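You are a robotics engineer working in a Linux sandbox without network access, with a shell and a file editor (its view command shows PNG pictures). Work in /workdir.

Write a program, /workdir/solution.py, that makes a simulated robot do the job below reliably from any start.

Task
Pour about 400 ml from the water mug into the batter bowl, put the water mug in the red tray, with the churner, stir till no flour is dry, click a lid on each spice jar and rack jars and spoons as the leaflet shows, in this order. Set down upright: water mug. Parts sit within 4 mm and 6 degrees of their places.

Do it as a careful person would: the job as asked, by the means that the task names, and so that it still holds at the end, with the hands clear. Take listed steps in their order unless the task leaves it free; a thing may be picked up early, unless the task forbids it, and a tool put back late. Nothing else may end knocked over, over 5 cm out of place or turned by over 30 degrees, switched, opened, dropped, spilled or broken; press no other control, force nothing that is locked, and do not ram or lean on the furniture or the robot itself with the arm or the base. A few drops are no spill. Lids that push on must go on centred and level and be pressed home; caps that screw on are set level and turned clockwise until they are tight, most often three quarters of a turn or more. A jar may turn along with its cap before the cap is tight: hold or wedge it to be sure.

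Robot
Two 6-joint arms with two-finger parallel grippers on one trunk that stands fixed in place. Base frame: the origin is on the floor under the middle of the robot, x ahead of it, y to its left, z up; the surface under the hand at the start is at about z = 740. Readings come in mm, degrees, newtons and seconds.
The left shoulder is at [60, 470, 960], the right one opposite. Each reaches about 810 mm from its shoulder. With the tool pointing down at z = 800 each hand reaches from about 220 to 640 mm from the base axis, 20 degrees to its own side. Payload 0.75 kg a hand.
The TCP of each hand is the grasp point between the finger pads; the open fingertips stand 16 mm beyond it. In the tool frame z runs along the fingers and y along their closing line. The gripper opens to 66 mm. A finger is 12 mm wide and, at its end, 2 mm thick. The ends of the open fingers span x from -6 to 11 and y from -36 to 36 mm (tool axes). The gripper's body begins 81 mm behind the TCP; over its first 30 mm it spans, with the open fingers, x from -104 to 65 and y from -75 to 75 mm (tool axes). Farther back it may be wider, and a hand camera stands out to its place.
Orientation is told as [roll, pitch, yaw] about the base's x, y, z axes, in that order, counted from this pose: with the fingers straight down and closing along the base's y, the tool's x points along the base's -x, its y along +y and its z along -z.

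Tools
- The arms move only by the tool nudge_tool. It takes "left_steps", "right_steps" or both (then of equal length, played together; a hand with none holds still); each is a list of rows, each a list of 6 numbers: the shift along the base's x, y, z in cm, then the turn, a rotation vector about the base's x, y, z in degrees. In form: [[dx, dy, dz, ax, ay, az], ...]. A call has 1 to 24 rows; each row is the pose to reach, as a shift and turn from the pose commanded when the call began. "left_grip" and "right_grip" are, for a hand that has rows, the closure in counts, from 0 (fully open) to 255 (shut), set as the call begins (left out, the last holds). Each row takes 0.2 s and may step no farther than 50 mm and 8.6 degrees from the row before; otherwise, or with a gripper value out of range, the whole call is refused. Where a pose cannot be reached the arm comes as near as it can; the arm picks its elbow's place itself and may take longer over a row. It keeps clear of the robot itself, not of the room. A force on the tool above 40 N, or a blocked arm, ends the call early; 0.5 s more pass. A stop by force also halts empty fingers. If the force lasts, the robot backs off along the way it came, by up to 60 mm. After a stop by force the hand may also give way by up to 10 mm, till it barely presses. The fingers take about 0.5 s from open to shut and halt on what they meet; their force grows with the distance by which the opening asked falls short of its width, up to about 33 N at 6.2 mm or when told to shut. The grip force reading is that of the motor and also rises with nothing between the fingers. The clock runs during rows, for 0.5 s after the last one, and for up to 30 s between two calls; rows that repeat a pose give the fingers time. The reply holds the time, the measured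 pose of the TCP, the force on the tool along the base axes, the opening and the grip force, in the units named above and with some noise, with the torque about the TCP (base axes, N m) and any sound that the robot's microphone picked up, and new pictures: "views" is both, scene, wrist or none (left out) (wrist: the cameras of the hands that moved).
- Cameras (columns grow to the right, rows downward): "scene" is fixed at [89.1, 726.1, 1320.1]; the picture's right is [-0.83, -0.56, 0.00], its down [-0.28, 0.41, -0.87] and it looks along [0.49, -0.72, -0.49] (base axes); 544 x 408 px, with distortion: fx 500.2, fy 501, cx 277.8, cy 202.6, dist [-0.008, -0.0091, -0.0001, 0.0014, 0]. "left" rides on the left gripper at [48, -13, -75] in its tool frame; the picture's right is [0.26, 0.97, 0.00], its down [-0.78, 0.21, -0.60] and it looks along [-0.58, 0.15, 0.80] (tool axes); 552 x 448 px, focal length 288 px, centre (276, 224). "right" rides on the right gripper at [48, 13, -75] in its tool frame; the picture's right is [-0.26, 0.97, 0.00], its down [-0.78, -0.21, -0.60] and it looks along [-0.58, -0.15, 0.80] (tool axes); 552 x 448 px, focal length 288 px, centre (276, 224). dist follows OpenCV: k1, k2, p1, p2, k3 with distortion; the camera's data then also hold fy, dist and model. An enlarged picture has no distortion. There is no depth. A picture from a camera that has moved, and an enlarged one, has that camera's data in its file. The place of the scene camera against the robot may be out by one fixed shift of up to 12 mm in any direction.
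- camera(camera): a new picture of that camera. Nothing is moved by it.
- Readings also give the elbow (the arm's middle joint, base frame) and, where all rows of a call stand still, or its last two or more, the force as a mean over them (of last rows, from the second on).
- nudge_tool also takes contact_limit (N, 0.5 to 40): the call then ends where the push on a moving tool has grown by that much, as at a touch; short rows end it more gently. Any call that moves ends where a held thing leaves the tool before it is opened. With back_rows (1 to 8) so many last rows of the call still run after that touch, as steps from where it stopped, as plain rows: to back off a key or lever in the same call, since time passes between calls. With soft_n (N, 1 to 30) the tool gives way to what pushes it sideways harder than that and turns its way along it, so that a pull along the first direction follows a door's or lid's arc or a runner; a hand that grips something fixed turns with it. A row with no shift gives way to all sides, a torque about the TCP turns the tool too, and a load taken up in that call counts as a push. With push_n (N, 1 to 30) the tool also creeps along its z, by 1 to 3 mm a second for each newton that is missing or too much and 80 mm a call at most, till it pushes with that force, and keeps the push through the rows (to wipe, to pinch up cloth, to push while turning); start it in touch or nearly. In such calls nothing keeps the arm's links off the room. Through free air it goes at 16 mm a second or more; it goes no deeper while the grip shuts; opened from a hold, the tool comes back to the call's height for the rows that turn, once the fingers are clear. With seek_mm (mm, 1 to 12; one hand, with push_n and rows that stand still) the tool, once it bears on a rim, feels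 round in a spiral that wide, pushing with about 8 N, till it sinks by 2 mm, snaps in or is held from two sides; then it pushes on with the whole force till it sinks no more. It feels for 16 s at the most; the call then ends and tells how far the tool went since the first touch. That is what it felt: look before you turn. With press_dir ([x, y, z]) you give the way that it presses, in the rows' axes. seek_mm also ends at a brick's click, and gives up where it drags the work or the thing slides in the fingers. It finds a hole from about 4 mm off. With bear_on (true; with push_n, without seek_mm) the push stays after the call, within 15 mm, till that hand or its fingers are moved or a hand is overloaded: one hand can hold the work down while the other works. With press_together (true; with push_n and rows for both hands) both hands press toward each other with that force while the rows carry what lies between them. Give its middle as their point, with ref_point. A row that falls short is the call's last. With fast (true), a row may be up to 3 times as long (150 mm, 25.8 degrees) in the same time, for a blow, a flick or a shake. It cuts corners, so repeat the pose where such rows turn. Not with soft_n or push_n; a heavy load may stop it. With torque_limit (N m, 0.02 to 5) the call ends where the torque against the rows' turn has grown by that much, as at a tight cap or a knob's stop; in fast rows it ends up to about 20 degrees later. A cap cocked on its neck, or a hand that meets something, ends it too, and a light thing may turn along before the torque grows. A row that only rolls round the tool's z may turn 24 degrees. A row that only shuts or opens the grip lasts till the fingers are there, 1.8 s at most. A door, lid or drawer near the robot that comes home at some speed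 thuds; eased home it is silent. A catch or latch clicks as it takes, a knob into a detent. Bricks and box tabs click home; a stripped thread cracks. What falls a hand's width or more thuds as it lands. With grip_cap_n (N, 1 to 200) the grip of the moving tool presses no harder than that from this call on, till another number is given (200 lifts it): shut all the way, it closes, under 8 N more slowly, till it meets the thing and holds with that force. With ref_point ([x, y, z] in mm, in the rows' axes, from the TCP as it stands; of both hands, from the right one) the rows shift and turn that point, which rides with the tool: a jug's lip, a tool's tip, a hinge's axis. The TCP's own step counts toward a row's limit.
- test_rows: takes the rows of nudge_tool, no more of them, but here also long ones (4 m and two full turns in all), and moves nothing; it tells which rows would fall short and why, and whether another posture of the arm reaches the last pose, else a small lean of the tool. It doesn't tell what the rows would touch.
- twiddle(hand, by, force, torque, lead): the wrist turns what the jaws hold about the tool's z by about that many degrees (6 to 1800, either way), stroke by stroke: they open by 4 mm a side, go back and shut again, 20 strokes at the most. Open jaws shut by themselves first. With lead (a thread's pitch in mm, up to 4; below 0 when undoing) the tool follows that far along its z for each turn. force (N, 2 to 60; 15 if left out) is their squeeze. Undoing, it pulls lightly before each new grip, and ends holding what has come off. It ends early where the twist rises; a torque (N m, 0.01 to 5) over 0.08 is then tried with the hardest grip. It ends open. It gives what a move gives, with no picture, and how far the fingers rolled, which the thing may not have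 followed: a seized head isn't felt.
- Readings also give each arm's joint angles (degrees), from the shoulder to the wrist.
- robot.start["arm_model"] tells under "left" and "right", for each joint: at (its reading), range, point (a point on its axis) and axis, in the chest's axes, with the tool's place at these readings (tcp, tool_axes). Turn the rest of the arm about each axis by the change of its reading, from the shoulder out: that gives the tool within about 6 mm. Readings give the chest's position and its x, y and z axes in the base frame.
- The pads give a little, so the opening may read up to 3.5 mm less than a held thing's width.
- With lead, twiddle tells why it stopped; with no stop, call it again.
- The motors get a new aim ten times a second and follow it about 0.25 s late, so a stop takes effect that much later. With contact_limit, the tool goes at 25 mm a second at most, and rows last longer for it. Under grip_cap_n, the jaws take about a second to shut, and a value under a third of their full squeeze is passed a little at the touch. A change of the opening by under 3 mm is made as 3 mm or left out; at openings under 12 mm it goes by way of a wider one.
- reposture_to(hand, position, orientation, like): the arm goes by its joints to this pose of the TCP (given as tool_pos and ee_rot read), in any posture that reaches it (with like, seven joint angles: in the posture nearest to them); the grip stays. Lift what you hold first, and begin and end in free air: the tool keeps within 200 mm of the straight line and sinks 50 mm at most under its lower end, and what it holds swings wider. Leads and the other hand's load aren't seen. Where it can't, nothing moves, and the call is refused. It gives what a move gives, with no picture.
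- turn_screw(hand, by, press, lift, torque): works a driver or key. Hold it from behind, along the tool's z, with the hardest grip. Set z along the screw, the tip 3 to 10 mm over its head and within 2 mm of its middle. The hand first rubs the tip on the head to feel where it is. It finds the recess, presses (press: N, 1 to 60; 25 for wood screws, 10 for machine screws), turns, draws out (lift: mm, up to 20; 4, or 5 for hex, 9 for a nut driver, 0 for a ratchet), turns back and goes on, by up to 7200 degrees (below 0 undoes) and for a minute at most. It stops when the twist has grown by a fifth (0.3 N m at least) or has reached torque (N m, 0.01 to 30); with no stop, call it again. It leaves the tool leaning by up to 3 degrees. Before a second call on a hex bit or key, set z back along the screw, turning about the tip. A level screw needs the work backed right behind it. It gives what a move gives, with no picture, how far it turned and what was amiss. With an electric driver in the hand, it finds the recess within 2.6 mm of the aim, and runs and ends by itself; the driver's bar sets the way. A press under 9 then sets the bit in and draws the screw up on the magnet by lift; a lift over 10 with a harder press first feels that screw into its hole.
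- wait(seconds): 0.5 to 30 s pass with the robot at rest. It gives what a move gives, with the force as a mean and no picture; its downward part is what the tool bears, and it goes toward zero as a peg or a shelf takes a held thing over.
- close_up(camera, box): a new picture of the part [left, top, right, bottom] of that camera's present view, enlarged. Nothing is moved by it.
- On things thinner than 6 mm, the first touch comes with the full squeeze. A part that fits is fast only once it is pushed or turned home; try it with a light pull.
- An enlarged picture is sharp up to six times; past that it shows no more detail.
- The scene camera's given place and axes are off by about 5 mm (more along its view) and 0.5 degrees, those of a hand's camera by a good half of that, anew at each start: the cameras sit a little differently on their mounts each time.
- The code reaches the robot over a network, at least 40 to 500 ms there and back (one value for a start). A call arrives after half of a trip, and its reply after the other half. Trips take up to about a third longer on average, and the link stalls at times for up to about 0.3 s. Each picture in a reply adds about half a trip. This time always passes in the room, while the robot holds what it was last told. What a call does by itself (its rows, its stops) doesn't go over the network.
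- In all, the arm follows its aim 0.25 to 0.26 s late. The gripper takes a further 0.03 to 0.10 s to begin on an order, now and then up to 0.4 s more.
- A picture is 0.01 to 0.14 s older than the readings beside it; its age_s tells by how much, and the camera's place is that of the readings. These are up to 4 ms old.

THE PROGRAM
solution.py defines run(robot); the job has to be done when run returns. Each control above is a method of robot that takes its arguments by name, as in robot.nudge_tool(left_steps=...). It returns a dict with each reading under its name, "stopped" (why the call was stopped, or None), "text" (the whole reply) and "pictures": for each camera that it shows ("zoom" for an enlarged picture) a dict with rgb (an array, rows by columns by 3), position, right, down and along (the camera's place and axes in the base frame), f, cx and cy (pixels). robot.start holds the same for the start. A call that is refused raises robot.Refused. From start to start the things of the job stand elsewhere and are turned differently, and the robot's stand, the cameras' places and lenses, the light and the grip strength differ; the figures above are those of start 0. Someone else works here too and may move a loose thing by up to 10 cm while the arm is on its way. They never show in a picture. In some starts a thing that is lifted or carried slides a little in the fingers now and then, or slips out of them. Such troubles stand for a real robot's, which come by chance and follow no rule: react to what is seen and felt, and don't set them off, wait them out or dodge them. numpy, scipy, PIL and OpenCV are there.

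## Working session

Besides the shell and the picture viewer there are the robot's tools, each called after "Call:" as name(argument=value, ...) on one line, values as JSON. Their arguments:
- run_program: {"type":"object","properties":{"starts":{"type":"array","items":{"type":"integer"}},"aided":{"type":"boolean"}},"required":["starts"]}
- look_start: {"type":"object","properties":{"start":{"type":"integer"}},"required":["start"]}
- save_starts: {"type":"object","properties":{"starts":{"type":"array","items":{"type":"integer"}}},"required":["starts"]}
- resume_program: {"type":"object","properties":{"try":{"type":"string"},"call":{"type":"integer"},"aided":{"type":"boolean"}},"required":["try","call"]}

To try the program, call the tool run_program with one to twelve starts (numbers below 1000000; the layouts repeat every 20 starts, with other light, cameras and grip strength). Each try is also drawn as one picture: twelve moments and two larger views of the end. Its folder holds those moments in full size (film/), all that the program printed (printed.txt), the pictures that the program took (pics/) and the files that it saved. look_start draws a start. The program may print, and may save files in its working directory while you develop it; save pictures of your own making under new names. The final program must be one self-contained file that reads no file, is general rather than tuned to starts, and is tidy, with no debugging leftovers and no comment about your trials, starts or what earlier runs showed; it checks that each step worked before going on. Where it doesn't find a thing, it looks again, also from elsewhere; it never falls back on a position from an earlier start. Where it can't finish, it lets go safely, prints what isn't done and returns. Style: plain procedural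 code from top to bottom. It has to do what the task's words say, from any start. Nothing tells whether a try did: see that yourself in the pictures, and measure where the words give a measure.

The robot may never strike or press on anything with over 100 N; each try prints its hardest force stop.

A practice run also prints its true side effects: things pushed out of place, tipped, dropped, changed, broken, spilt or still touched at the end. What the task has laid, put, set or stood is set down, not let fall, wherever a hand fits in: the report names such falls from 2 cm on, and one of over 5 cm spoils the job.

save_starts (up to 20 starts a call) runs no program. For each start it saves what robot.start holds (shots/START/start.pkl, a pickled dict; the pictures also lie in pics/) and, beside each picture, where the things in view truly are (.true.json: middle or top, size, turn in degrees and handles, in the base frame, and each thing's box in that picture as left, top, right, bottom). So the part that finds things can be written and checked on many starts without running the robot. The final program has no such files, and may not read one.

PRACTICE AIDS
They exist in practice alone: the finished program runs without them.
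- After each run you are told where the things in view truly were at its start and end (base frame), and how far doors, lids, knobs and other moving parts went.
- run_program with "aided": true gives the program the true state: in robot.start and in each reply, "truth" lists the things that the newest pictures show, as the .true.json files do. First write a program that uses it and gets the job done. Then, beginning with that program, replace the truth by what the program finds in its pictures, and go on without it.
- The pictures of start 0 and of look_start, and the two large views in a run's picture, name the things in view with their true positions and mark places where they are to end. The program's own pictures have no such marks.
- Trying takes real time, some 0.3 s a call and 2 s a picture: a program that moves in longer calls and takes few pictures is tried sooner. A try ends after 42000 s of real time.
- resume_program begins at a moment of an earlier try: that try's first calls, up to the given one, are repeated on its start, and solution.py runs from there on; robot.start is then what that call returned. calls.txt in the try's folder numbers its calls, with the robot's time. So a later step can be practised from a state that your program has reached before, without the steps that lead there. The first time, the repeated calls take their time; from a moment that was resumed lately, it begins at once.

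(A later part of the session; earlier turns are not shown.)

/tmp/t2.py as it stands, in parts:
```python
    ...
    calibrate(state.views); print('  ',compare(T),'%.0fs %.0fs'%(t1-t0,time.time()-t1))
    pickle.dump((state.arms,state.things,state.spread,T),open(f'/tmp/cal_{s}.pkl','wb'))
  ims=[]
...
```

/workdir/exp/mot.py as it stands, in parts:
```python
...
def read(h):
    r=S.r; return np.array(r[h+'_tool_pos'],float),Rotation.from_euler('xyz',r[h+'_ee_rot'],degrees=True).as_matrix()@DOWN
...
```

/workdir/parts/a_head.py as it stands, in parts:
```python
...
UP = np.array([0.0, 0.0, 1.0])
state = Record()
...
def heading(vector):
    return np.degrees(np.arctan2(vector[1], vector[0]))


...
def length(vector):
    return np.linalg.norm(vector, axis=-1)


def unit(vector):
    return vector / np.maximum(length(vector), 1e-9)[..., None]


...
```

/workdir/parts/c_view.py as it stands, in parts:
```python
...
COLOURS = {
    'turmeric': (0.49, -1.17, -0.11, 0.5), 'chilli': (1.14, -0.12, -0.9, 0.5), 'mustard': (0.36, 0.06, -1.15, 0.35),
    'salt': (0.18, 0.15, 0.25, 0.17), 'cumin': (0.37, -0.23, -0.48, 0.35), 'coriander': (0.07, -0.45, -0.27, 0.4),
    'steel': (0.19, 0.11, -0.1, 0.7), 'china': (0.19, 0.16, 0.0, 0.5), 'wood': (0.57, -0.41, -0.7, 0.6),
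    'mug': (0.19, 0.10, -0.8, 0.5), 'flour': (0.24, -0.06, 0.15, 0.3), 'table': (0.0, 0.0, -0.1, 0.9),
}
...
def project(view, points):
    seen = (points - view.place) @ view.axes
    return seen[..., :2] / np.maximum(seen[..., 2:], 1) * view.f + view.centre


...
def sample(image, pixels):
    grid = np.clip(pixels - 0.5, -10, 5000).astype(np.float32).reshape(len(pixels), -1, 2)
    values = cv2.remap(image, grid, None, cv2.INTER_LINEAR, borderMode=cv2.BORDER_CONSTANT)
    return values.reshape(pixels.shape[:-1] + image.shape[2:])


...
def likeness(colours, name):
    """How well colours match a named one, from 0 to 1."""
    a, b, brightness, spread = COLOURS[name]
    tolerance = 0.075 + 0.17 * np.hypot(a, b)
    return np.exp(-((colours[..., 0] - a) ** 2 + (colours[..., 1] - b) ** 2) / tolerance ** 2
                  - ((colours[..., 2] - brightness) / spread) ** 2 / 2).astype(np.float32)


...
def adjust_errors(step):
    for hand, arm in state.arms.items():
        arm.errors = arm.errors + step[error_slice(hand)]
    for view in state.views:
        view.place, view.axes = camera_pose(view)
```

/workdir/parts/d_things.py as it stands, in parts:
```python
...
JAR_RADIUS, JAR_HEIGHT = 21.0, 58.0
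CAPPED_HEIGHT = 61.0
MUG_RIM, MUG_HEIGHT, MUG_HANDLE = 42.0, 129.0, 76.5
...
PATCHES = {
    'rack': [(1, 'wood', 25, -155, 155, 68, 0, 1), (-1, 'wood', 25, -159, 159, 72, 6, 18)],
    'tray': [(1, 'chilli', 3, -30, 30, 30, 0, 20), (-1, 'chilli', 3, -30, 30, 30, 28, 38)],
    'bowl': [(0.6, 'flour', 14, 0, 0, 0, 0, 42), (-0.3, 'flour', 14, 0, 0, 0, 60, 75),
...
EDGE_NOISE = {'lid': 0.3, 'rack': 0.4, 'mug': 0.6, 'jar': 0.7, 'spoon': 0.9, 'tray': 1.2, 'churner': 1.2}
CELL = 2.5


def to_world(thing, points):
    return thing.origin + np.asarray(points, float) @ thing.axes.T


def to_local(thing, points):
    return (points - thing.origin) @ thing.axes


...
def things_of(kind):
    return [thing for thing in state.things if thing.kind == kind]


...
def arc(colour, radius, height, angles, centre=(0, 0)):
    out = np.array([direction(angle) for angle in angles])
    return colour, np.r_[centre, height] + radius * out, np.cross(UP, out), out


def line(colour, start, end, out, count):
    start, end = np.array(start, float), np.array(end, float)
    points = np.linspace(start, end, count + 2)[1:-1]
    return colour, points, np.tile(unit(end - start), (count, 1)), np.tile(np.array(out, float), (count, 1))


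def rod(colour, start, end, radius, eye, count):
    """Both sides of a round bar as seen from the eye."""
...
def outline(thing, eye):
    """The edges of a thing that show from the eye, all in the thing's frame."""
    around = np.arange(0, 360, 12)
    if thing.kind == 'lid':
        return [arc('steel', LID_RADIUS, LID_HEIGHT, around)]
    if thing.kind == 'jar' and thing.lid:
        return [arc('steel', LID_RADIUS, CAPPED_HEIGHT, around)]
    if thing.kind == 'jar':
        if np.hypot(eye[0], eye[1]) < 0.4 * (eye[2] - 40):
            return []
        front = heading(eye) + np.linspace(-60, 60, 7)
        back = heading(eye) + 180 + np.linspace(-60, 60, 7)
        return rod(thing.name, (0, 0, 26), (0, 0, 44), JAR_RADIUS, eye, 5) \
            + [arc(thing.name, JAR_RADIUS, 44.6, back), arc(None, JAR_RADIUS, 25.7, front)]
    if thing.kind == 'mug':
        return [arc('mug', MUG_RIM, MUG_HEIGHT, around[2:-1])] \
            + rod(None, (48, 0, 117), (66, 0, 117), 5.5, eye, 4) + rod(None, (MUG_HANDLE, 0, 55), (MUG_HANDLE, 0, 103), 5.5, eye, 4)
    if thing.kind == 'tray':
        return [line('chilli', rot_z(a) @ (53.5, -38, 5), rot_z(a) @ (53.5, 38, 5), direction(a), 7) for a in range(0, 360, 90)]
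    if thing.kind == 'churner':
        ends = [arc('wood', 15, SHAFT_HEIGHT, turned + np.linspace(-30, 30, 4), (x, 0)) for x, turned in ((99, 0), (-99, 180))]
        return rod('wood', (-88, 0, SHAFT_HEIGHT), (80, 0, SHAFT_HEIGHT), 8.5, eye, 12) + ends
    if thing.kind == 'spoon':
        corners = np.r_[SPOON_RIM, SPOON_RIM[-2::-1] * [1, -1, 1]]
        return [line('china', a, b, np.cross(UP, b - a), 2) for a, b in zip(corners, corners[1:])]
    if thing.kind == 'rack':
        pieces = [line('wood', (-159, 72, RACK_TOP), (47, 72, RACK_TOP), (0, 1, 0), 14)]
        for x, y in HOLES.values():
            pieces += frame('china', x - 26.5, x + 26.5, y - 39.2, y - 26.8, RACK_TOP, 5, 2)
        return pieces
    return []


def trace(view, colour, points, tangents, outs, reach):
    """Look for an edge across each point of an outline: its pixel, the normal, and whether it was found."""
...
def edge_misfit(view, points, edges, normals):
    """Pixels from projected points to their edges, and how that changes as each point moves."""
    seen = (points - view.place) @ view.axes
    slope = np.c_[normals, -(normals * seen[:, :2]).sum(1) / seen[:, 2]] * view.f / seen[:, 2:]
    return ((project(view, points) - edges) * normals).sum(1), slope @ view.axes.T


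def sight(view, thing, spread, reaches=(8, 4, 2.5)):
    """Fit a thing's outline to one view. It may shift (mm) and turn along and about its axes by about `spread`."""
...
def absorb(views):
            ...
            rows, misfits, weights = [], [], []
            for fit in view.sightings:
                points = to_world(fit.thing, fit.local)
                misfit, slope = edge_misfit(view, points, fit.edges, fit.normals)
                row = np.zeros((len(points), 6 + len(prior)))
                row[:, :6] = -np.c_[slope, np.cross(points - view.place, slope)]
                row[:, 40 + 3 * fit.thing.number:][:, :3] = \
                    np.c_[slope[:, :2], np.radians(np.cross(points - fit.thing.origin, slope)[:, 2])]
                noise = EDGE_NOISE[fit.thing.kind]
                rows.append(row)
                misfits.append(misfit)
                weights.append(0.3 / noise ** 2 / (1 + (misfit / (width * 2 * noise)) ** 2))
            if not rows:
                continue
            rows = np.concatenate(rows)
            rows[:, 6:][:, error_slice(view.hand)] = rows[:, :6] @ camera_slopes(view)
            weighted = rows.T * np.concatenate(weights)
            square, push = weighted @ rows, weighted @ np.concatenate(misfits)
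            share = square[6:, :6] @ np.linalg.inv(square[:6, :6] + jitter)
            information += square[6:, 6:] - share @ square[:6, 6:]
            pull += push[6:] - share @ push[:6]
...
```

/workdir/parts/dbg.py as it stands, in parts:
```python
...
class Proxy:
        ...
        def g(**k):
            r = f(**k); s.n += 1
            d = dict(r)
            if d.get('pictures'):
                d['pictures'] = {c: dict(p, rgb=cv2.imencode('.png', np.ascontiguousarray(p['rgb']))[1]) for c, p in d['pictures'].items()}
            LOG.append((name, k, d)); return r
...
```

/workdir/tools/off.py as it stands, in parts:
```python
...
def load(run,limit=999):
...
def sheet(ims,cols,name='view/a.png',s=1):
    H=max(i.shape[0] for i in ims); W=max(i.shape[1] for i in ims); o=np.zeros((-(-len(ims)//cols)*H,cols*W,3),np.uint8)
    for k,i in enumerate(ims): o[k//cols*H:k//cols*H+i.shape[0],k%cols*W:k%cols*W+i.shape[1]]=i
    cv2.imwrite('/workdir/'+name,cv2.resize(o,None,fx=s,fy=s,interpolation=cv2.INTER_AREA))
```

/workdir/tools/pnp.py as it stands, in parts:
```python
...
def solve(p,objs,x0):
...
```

```bash
cd /workdir; cat > /tmp/t3.py <<'EOF'
exec(open('tools/off.py').read())
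D={}
for s in (1,2,3,4,5,8,9,13):
    load(f'009_start{s}'); state.arms,state.things,state.spread,T=pickle.load(open(f'/tmp/cal_009_start{s}.pkl','rb')); adjust_errors(np.zeros(34))
    for t in state.things:
        key=t.name if t.kind=='jar' else t.kind
        P={'rack':[(x,y,28) for x in(-150,-87,-23,40) for y in(-45,-10,25,62)],'tray':[(x,y,3) for x in(-30,0,30) for y in(-30,0,30)],'bowl':[(x,y,15) for x in(-25,0,25) for y in(-25,0,25)],'mug':[(x,y,128) for x in(-24,0,24) for y in(-24,0,24)],'churner':[(x,0,15) for x in range(-100,101,20)],'jar':[(x,y,34) for x in(-11,0,11) for y in(-11,0,11)],'spoon':[(-25,0,12),(-20,10,12),(-20,-10,12),(-10,0,12),(20,0,22),(40,0,28)],'lid':[(x,y,14.5) for x in(-11,0,11) for y in(-11,0,11)]}[t.kind]
        for v in state.views:
            if unit(v.place-t.origin)[2]>.55:
                u=project(v,to_world(t,P)); ok=sample(v.free,u)>.99
                if ok.sum()>4: D.setdefault(key,[]).append(np.percentile(sample(v.colour,u)[ok],[25,50,75],axis=0))
for k,x in D.items():
    x=np.concatenate(x); print(k.ljust(9),len(x),*['%s'%np.percentile(x[:,i],[5,25,50,75,95]) for i in range(3)])
EOF
python /tmp/t2.py 009_start{5,8,9,13} | grep -v rac\ ; python /tmp/t3.py
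```

```text
   gauge [ 1. -2.] -0.0 scale 0.9942 mug:2.5/-1.2 bowl:5.5 tray:758.8/-17.0 churner:458.0/-109.0 rack:0.8/0.2 jar:2.9,2.3,0.9,1.5,0.9,1.5 spoon:2.7/3.0,2.7/2.9 lid:0.9,1.3,1.3 9s 1s
   gauge [ 7. -2.] -0.1 scale 0.9968 mug:0.9/1.2 bowl:6.7 tray:776.0/-8.1 churner:7.1/0.7 rack:0.7/0.1 jar:2.2,0.6,3.4,0.9,3.7,0.9 spoon:2.2/-0.1,2.9/-0.9 lid:0.6,0.4,84.6 9s 1s
   gauge [-5. -8.] -0.8 scale 1.0000 mug:2.2/-0.6 bowl:0.7 tray:23.3/0.4 churner:463.4/-91.8 rack:1.3/-0.5 jar:3.4,0.6,1.2,1.6,4.3,0.8 spoon:2.4/3.7,1.6/2.0 lid:0.9,0.6,0.7 9s 1s
   gauge [ 1. -7.] -0.6 scale 0.9963 mug:0.7/-0.9 bowl:7.3 tray:750.9/15.4 churner:2.8/0.8 rack:0.8/-0.4 jar:3.0,0.5,0.4,1.2,2.8,4.7 spoon:0.7/2.6,2.6/-0.1 lid:0.7,0.1,0.2,0.2 9s 1s
rack      126 [0.55 0.57 0.59 0.61 0.64] [-0.56 -0.49 -0.45 -0.41 -0.36] [-0.8  -0.7  -0.61 -0.54 -0.46]
tray      84 [0.17 0.22 1.26 1.33 1.37] [-0.25 -0.19 -0.15  0.01  0.2 ] [-1.22 -1.13 -1.06 -0.69 -0.5 ]
bowl      120 [0.19 0.21 0.22 0.23 0.24] [-0.06 -0.04 -0.03 -0.02  0.01] [0.06 0.19 0.26 0.3  0.36]
mug       138 [0.15 0.17 0.19 0.21 0.24] [0.05 0.08 0.1  0.12 0.13] [-1.05 -0.94 -0.85 -0.76 -0.56]
churner   150 [-0.01  0.03  0.51  0.55  0.59] [-0.48 -0.31 -0.23 -0.06  0.  ] [-0.68 -0.52 -0.39 -0.29  0.03]
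turmeric  126 [0.41 0.44 0.47 0.49 0.52] [-1.56 -1.27 -1.13 -0.92 -0.77] [-0.25 -0.16 -0.08 -0.03  0.01]
chilli    141 [0.88 0.99 1.1  1.19 1.33] [-0.32 -0.18 -0.14 -0.09 -0.04] [-1.35 -1.02 -0.93 -0.85 -0.73]
mustard   117 [0.24 0.29 0.35 0.39 0.46] [-0.03  0.03  0.05  0.07  0.1 ] [-1.62 -1.12 -1.05 -0.97 -0.86]
salt      150 [0.14 0.15 0.16 0.17 0.2 ] [0.12 0.13 0.15 0.16 0.18] [0.1  0.17 0.25 0.3  0.38]
cumin     123 [0.29 0.32 0.36 0.38 0.39] [-0.32 -0.25 -0.22 -0.19 -0.14] [-0.64 -0.53 -0.47 -0.4  -0.32]
coriander 141 [0.02 0.05 0.07 0.08 0.09] [-0.63 -0.48 -0.44 -0.38 -0.32] [-0.45 -0.29 -0.21 -0.15 -0.1 ]
spoon     213 [0.17 0.18 0.19 0.2  0.21] [0.16 0.17 0.18 0.19 0.21] [-0.05  0.02  0.08  0.13  0.19]
lid       816 [0.16 0.18 0.2  0.21 0.22] [0.06 0.08 0.1  0.13 0.19] [-0.35 -0.24 -0.13 -0.02  0.44]
```

View /workdir/view/a.png

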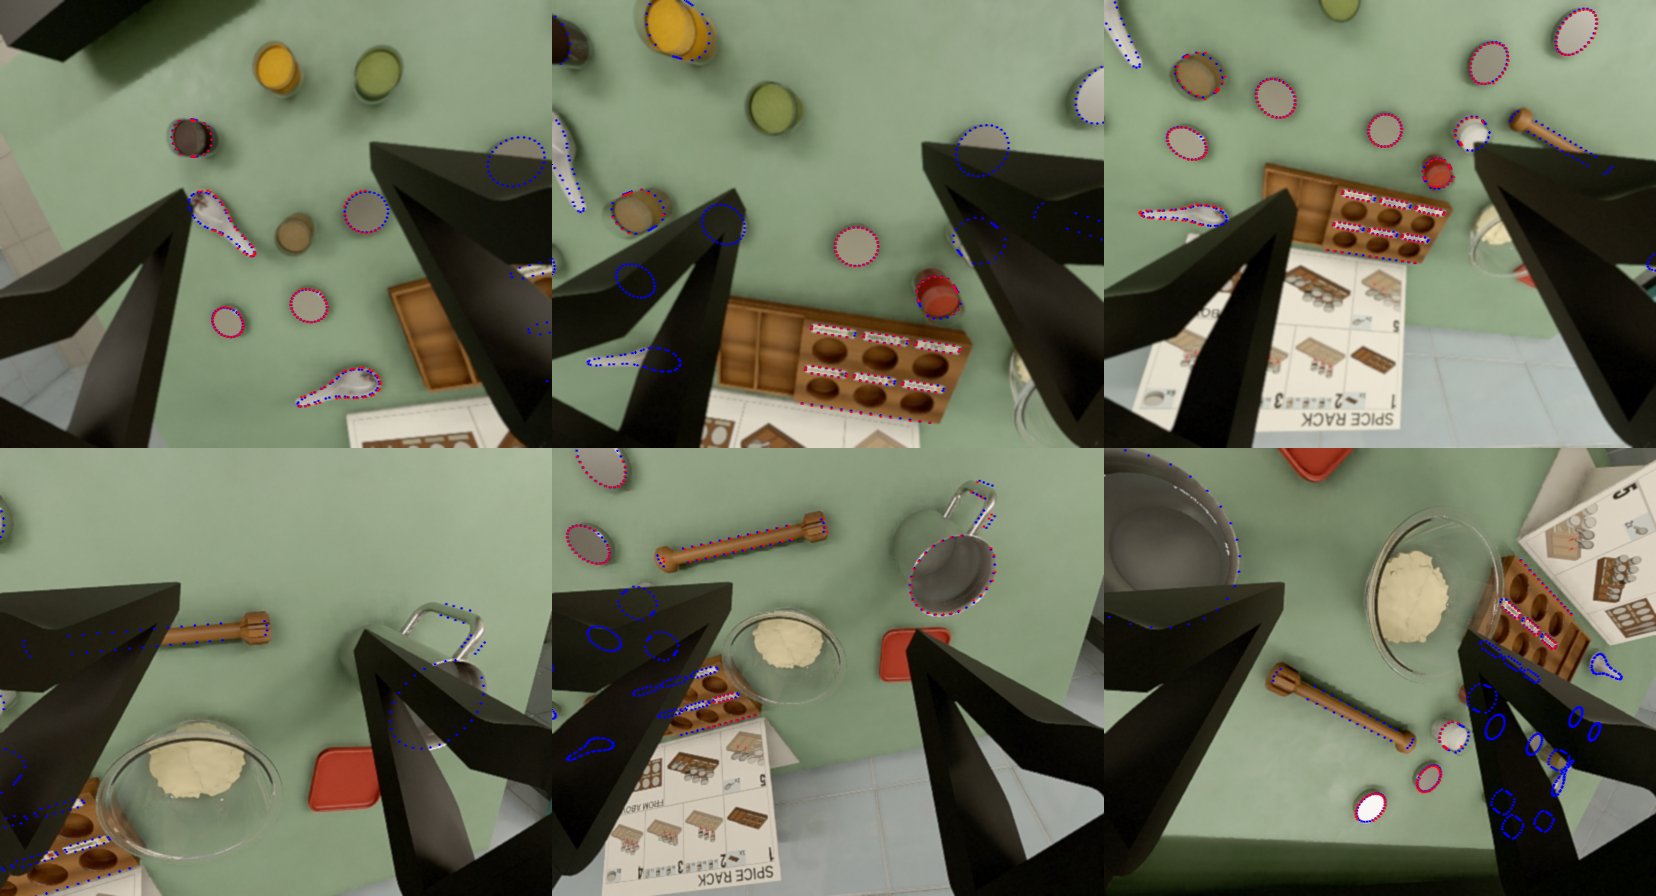

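```bash
cd /workdir; cat > /tmp/t4.py <<'EOF'
exec(open('tools/off.py').read())
C=[]
for s in (1,2,3,4,5,8,9,13):
    load(f'009_start{s}'); state.arms,state.things,state.spread,T=pickle.load(open(f'/tmp/cal_009_start{s}.pkl','rb')); adjust_errors(np.zeros(34))
    for t in things_of('jar'):
        for v in state.views:
            c=t.origin+30*UP; d=c-v.place; th=np.degrees(np.arccos(-unit(d)[2]))
            z=unit(d); x=unit(np.cross(z,UP)); y=np.cross(z,x); g=np.linspace(-42,42,168)
            u=project(v,c+g[None,:,None]*x+g[:,None,None]*y)
            if sample(v.free,u[30:-30,30:-30]).min()>.9: C.append((t.name,th,length(d),sample(v.rgb,u)))
ims=[]
for lo,hi in ((0,14),(16,26),(30,40),(44,55)):
    for n in SPICES+('salt','mustard','cumin'):
        c=sorted([c for c in C if c[0]==n and lo<c[1]<hi],key=lambda c:c[2]); 
        if not c: ims.append(np.zeros((168,168,3),np.uint8)); continue
        c=c[0]; C=[k for k in C if k is not c]; im=(255*(np.clip(c[3],0,255)/255)**.7).astype(np.uint8)[...,::-1].copy(); cv2.putText(im,'%d %d'%c[1:3],(2,12),0,.45,(0,0,0)); ims.append(im)
sheet(ims,9)
EOF
python /tmp/t4.py
```

```text
(no output)
```

View /workdir/view/a.png

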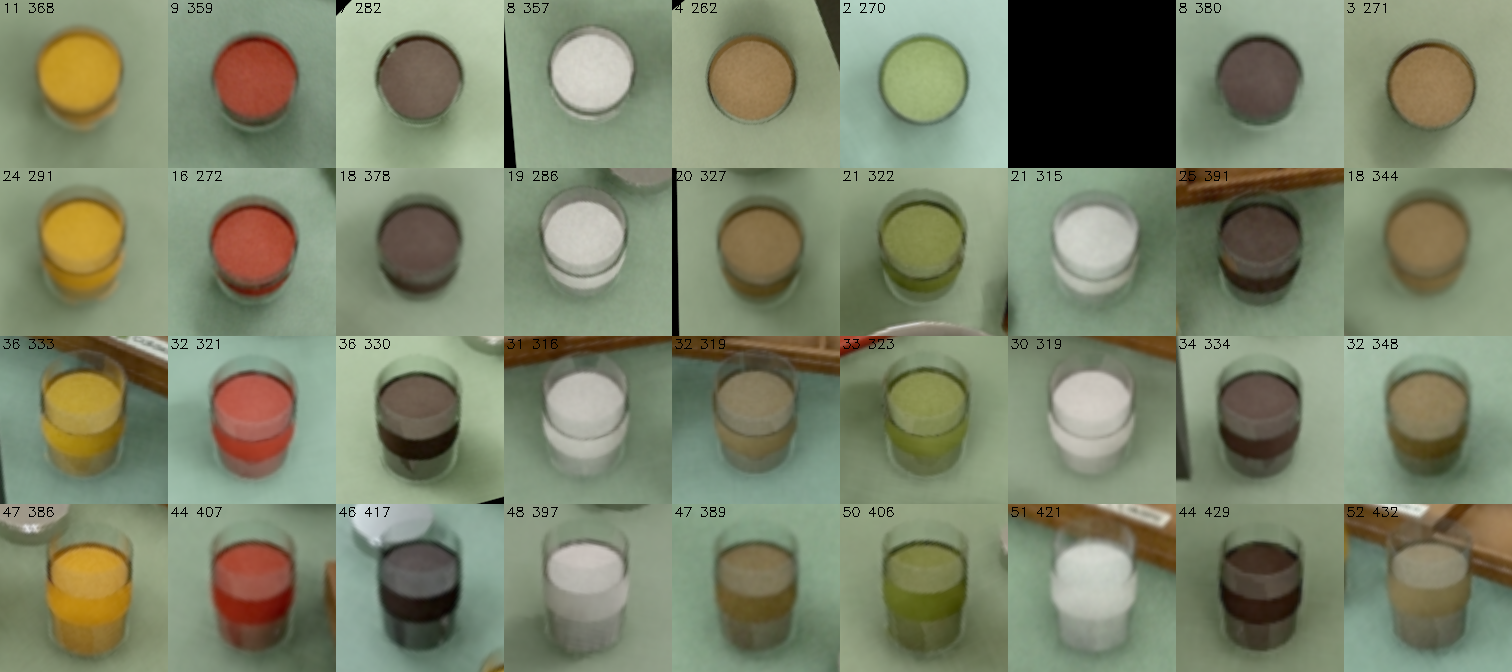

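```bash
cd /workdir; python - <<'EOF'
s=open('parts/c_view.py').read()
s=s.replace("'wood': (0.57, -0.41, -0.7, 0.6),","'teak': (0.59, -0.45, -0.75, 0.7),")
s=s.replace("'flour': (0.24, -0.06, 0.15, 0.3), 'table': (0.0, 0.0, -0.1, 0.9),","'flour': (0.22, -0.04, 0.22, 0.3), 'wood': (0.54, -0.31, -0.45, 0.6),\n    'red': (1.28, -0.17, -1.1, 0.5), 'table': (0.0, 0.0, -0.1, 0.9),")
s=s.replace("'turmeric': (0.49, -1.17, -0.11, 0.5), 'chilli': (1.14, -0.12, -0.9, 0.5), 'mustard': (0.36, 0.06, -1.15, 0.35)","'turmeric': (0.47, -1.13, -0.1, 0.5), 'chilli': (1.1, -0.13, -0.93, 0.5), 'mustard': (0.35, 0.05, -1.1, 0.45)")
s=s.replace("'salt': (0.18, 0.15, 0.25, 0.17)","'salt': (0.17, 0.15, 0.28, 0.2)").replace("0.075 + 0.17 * np.hypot(a, b)","0.06 + 0.25 * np.hypot(a, b)")
open('parts/c_view.py','w').write(s)
s=open('parts/d_things.py').read()
s=s.replace("'rack': [(1, 'wood', 25, -155, 155, 68, 0, 1), (-1, 'wood', 25,","'rack': [(1, 'teak', 25, -155, 155, 68, 0, 1), (-1, 'teak', 25,")
s=s.replace("(1, 'chilli', 3, -30, 30, 30, 0, 20), (-1, 'chilli', 3,","(1, 'red', 3, -30, 30, 30, 0, 20), (-1, 'red', 3,").replace("line('chilli'","line('red'").replace("line('wood', (-159","line('teak', (-159")
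a=s.index("        if np.hypot(eye[0], eye[1]) < 0.4"); b=s.index("    if thing.kind == 'mug':\n        return [arc")
s=s[:a]+'''        if np.hypot(eye[0], eye[1]) < 0.3 * (eye[2] - SPICE_HEIGHT):
            return [arc(thing.name, SPICE_RADIUS, SPICE_HEIGHT, around)]
        return [arc(thing.name, SPICE_RADIUS, SPICE_HEIGHT, heading(eye) + np.linspace(105, 255, 16))] \\
            + rod(thing.name, (0, 0, 24), (0, 0, 44), JAR_RADIUS, eye, 5)
'''+s[b:]
s=s.replace("CAPPED_HEIGHT = 61.0","SPICE_RADIUS, SPICE_HEIGHT = 19.5, 42.0\nCAPPED_HEIGHT = 61.0")
s=s.replace("""                noise = EDGE_NOISE[fit.thing.kind]
                rows.append(row)
                misfits.append(misfit)
""","""                noise = EDGE_NOISE[fit.thing.kind]
                misfit -= BLUR_SHARE * misfit.mean()
                rows.append(row - BLUR_SHARE * row.mean(0))
                misfits.append(misfit)
""").replace("CELL = 2.5\n","# Blur moves all edges of a thing out or in together, so that part of a misfit counts little.\nBLUR_SHARE = 0.8\nCELL = 2.5\n")
open('parts/d_things.py','w').write(s)
EOF
python /tmp/t2.py 009_start{1,2,3,4} > /tmp/o1 & python /tmp/t2.py 009_start{5,8,9,13} > /tmp/o2; wait; cat /tmp/o1 /tmp/o2
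cat > /tmp/t5.py <<'EOF'
exec(open('tools/off.py').read())
G={}
for s in sys.argv[1:]:
    load(s); state.arms,state.things,state.spread,T=pickle.load(open(f'/tmp/cal_{s}.pkl','rb')); adjust_errors(np.zeros(34))
    for v in state.views:
        for t in state.things:
            if unit(v.place-t.origin)[2]<.5: continue
            f=sight(v,t,(2,2,1,0,0,1))
            if f is None or f.match<.45: continue
            eye=to_local(t,v.place); th=np.degrees(np.arctan2(np.hypot(*eye[:2]),eye[2]-40))
            for k,(col,P,Tn,O) in enumerate(outline(t,eye)):
                e,n,ok=trace(v,col,to_world(t,P),Tn@t.axes.T,O@t.axes.T,4); m,sl=edge_misfit(v,to_world(t,P),e,n); sl=sl@t.axes
                key=(t.kind,k) if t.kind!='jar' else (t.name,'top' if len(P)==30 else 'far' if k==0 else 'side')
                if t.kind=='rack': key=('rack',0 if k==0 else 1+(k-1)%4)
                if t.kind=='spoon': key=('spoon',k)
                G.setdefault(key,[]).append(np.c_[m,(sl*O).sum(1),sl[:,2],sl[:,0],ok])
for k in sorted(G,key=str):
    A=np.concatenate(G[k]); fr=A[:,4].mean(); A=A[A[:,4]>0]; w=np.ones(len(A)); J=A[:,1:3]
    for i in range(6): x=-np.linalg.solve((J.T*w)@J+np.eye(2)*.3,(J.T*w)@A[:,0]); r=A[:,0]+J@x; w=1/(1+(r/.6)**2)
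    print(k,'found %.2f'%fr,'out %.2f up %.2f'%tuple(x),'mad %.2f'%np.median(abs(r)),end=' | ')
EOF
python /tmp/t5.py 009_start{1,2,3,4,5,8,9,13}
```

```text
009_start1 rac 0.41 tra 0.66 bow 0.63 mug 0.95 chu 0.39 tur 0.52 chi 0.66 mus 0.64 sal 0.74 cum 0.71 cor 0.83 spo 0.68 spo 0.64 lid 0.88 lid 0.86 lid 0.85 lid 0.85 lid 0.80 lid 0.65
   gauge [2. 3.] -0.0 scale 1.0004 mug:1.8/0.7 bowl:5.6 tray:4.0/0.5 churner:4.4/-179.1 rack:0.5/0.3 jar:0.1,0.3,0.8,0.5,0.8,0.2 spoon:1.3/2.2,1.5/1.7 lid:0.4,0.7,0.6,0.6 10s 2s
009_start2 rac 0.43 tra 0.68 bow 0.58 mug 0.84 chu 0.40 tur 0.57 chi 0.72 mus 0.79 sal 0.81 cum 0.66 cor 0.72 spo 0.75 spo 0.75 lid 0.81 lid 0.78 lid 0.78 lid 0.75 lid 0.75 lid 0.49
   gauge [-5. -2.] -0.2 scale 1.0000 mug:3.0/1.2 bowl:4.9 tray:4.7/0.3 churner:4.4/-178.9 rack:1.3/-0.5 jar:0.7,0.5,0.2,0.9,1.8,0.2 spoon:1.0/0.7,1.3/1.7 lid:0.2,0.1,1.1,1.0 10s 2s
009_start3 rac 0.47 tra 0.78 bow 0.61 mug 0.93 chu 0.49 tur 0.64 chi 0.72 mus 0.49 sal 0.78 cum 0.68 cor 0.73 spo 0.75 spo 0.74 lid 0.86 lid 0.86 lid 0.83 lid 0.83 lid 0.77 lid 0.49
   gauge [-2.  1.] 0.2 scale 0.9989 mug:1.6/-1.1 bowl:7.4 tray:6.7/0.3 churner:3.4/1.1 rack:0.8/0.5 jar:0.5,0.9,0.2,0.8,0.7,0.6 spoon:0.4/3.4,0.5/2.4 lid:0.2,0.5,0.2,0.4 11s 2s
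009_start4 rac 0.46 tra 0.81 bow 0.67 mug 1.00 chu 0.44 tur 0.73 chi 0.88 mus 0.78 sal 0.84 cum 0.70 cor 0.65 spo 0.74 spo 0.74 lid 0.85 lid 0.84 lid 0.83 lid 0.69 lid 0.68 lid 0.62
   gauge [-3.  2.] 0.4 scale 1.0037 mug:2.3/2.2 bowl:0.9 tray:2.6/0.4 churner:3.0/1.1 rack:0.6/-0.3 jar:0.5,1.3,2.1,1.0,1.4,1.0 spoon:1.8/2.4,0.6/1.9 lid:0.7,0.7,135.5,0.2 10s 2s
009_start5 rac 0.42 tra 0.59 bow 0.57 mug 0.87 chu 0.39 tur 0.69 chi 0.77 mus 0.72 sal 0.77 cum 0.78 cor 0.81 spo 0.71 spo 0.68 lid 0.87 lid 0.85 lid 0.84 lid 0.82 lid 0.68 lid 0.63
   gauge [ 0. -2.] -0.0 scale 1.0040 mug:2.0/-1.0 bowl:6.1 tray:4.2/-0.0 churner:9.8/-179.6 rack:0.5/0.2 jar:0.8,1.9,1.9,0.6,0.6,0.7 spoon:0.9/3.1,0.7/2.5 lid:0.8,0.1,0.5 10s 2s
009_start8 rac 0.34 tra 0.64 bow 0.65 mug 0.91 chu 0.34 tur 0.54 chi 0.80 mus 0.56 sal 0.73 cum 0.84 cor 0.73 spo 0.66 spo 0.62 lid 0.88 lid 0.84 lid 0.83 lid 0.66 lid 0.57 lid 0.56
   gauge [ 6. -2.] -0.3 scale 1.0009 mug:1.2/1.4 bowl:6.6 tray:3.4/1.3 churner:7.7/0.5 rack:0.5/0.1 jar:0.3,0.7,1.0,0.4,0.1,0.4 spoon:1.7/-0.3,1.4/-0.9 lid:0.2,0.4,84.3 10s 2s
009_start9 rac 0.43 tra 0.65 bow 0.62 mug 0.89 chu 0.37 tur 0.83 chi 0.58 mus 0.74 sal 0.77 cum 0.74 cor 0.60 spo 0.73 spo 0.67 lid 0.88 lid 0.85 lid 0.81 lid 0.80 lid 0.70 lid 0.59
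   gauge [-5. -8.] -0.6 scale 1.0038 mug:1.7/-0.1 bowl:1.6 tray:12.4/-0.4 churner:5.8/-178.9 rack:0.7/-0.3 jar:0.4,1.8,2.0,0.4,0.4,0.4 spoon:1.1/3.6,1.5/2.1 lid:0.6,0.3,0.6 10s 2s
009_start13 rac 0.38 tra 0.66 bow 0.65 mug 0.96 chu 0.35 tur 0.70 chi 0.62 mus 0.73 sal 0.81 cum 0.85 cor 0.90 spo 0.69 spo 0.60 lid 0.90 lid 0.89 lid 0.87 lid 0.84 lid 0.74 lid 0.47
   gauge [ 1. -7.] -0.7 scale 1.0025 mug:1.2/-0.1 bowl:4.0 tray:8.2/-0.3 churner:8.8/-179.1 rack:0.2/-0.3 jar:0.2,0.9,2.3,0.3,0.6,0.6 spoon:0.8/2.2,1.7/0.2 lid:0.2,0.4,0.6,0.3 10s 2s
('chilli', 'far') found 0.90 out -0.98 up 2.84 mad 0.86 | ('chilli', 'side') found 0.91 out -1.19 up -0.00 mad 0.94 | ('chilli', 'top') found 0.86 out -0.35 up -0.13 mad 0.78 | ('churner', 0) found 0.79 out -0.59 up 0.19 mad 0.38 | ('churner', 1) found 0.76 out -0.70 up 0.07 mad 0.41 | ('churner', 2) found 0.45 out -0.10 up 2.35 mad 1.64 | ('churner', 3) found 0.55 out 0.70 up 3.19 mad 1.68 | ('coriander', 'far') found 0.94 out -1.22 up 2.08 mad 0.52 | ('coriander', 'side') found 0.95 out -0.37 up 0.00 mad 0.53 | ('coriander', 'top') found 0.86 out -0.59 up 0.87 mad 0.42 | ('cumin', 'far') found 0.94 out -1.15 up 1.70 mad 0.39 | ('cumin', 'side') found 0.92 out -2.09 up 0.00 mad 1.46 | ('cumin', 'top') found 0.92 out -0.16 up -0.71 mad 0.65 | ('lid', 0) found 0.88 out -0.00 up -0.09 mad 0.28 | ('mug', 0) found 0.68 out -0.27 up -0.53 mad 0.70 | ('mug', 1) found 0.62 out -1.44 up -2.39 mad 0.95 | ('mug', 2) found 0.62 out -1.93 up -0.73 mad 0.82 | ('mug', 3) found 0.68 out -0.22 up 0.00 mad 0.84 | ('mug', 4) found 0.58 out -1.23 up -0.00 mad 0.87 | ('mustard', 'far') found 0.86 out 0.49 up 0.97 mad 0.75 | ('mustard', 'side') found 0.86 out -1.35 up -0.00 mad 0.90 | ('mustard', 'top') found 0.82 out 0.17 up -0.24 mad 0.84 | ('rack', 0) found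 0.72 out 0.26 up -0.39 mad 0.19 | ('rack', 1) found 0.66 out -0.31 up -0.36 mad 0.19 | ('rack', 2) found 0.68 out -0.81 up 0.91 mad 0.21 | ('rack', 3) found 0.40 out -2.01 up 3.18 mad 1.59 | ('rack', 4) found 0.69 out -0.11 up 0.03 mad 0.20 | ('salt', 'far') found 0.93 out -0.17 up -0.13 mad 0.25 | ('salt', 'side') found 0.91 out -2.77 up -0.00 mad 0.80 | ('salt', 'top') found 0.95 out -0.60 up 0.91 mad 0.36 | ('spoon', 0) found 0.77 out 0.08 up -0.98 mad 0.25 | ('spoon', 1) found 0.77 out 0.14 up -0.38 mad 0.21 | ('spoon', 10) found 0.84 out 0.15 up -0.79 mad 0.30 | ('spoon', 11) found 0.84 out 0.42 up -0.98 mad 0.55 | ('spoon', 12) found 0.85 out 0.15 up -0.40 mad 0.36 | ('spoon', 13) found 0.86 out 0.12 up 2.16 mad 0.31 | ('spoon', 14) found 0.88 out 0.09 up 2.04 mad 0.26 | ('spoon', 15) found 0.89 out 0.10 up -0.39 mad 0.42 | ('spoon', 16) found 0.91 out 0.09 up -1.17 mad 0.46 | ('spoon', 17) found 0.90 out 0.05 up -1.00 mad 0.21 | ('spoon', 18) found 0.89 out 0.07 up -0.58 mad 0.23 | ('spoon', 19) found 0.85 out 0.13 up -0.80 mad 0.21 | ('spoon', 2) found 0.79 out 0.17 up -0.73 mad 0.27 | ('spoon', 20) found 0.80 out 0.15 up -0.82 mad 0.28 | ('spoon', 21) found 0.78 out 0.07 up -1.17 mad 0.42 | ('spoon', 3) found 0.84 out 0.11 up -0.53 mad 0.24 | ('spoon', 4) found 0.85 out 0.08 up -0.57 mad 0.24 | ('spoon', 5) found 0.86 out 0.11 up -0.22 mad 0.26 | ('spoon', 6) found 0.85 out 0.08 up 1.23 mad 0.22 | ('spoon', 7) found 0.88 out 0.08 up 2.71 mad 0.20 | ('spoon', 8) found 0.87 out 0.09 up 2.08 mad 0.19 | ('spoon', 9) found 0.85 out 0.09 up -0.37 mad 0.30 | ('tray', 0) found 0.52 out 1.26 up 2.80 mad 0.95 | ('tray', 1) found 0.62 out 1.27 up 0.56 mad 1.12 | ('tray', 2) found 0.75 out 2.56 up 0.91 mad 0.83 | ('tray', 3) found 0.63 out 2.12 up -0.67 mad 0.48 | ('turmeric',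 'far') found 0.92 out -0.54 up -0.01 mad 0.22 | ('turmeric', 'side') found 0.93 out -2.55 up 0.00 mad 0.89 | ('turmeric', 'top') found 1.00 out -0.66 up 0.81 mad 0.47 | 
```

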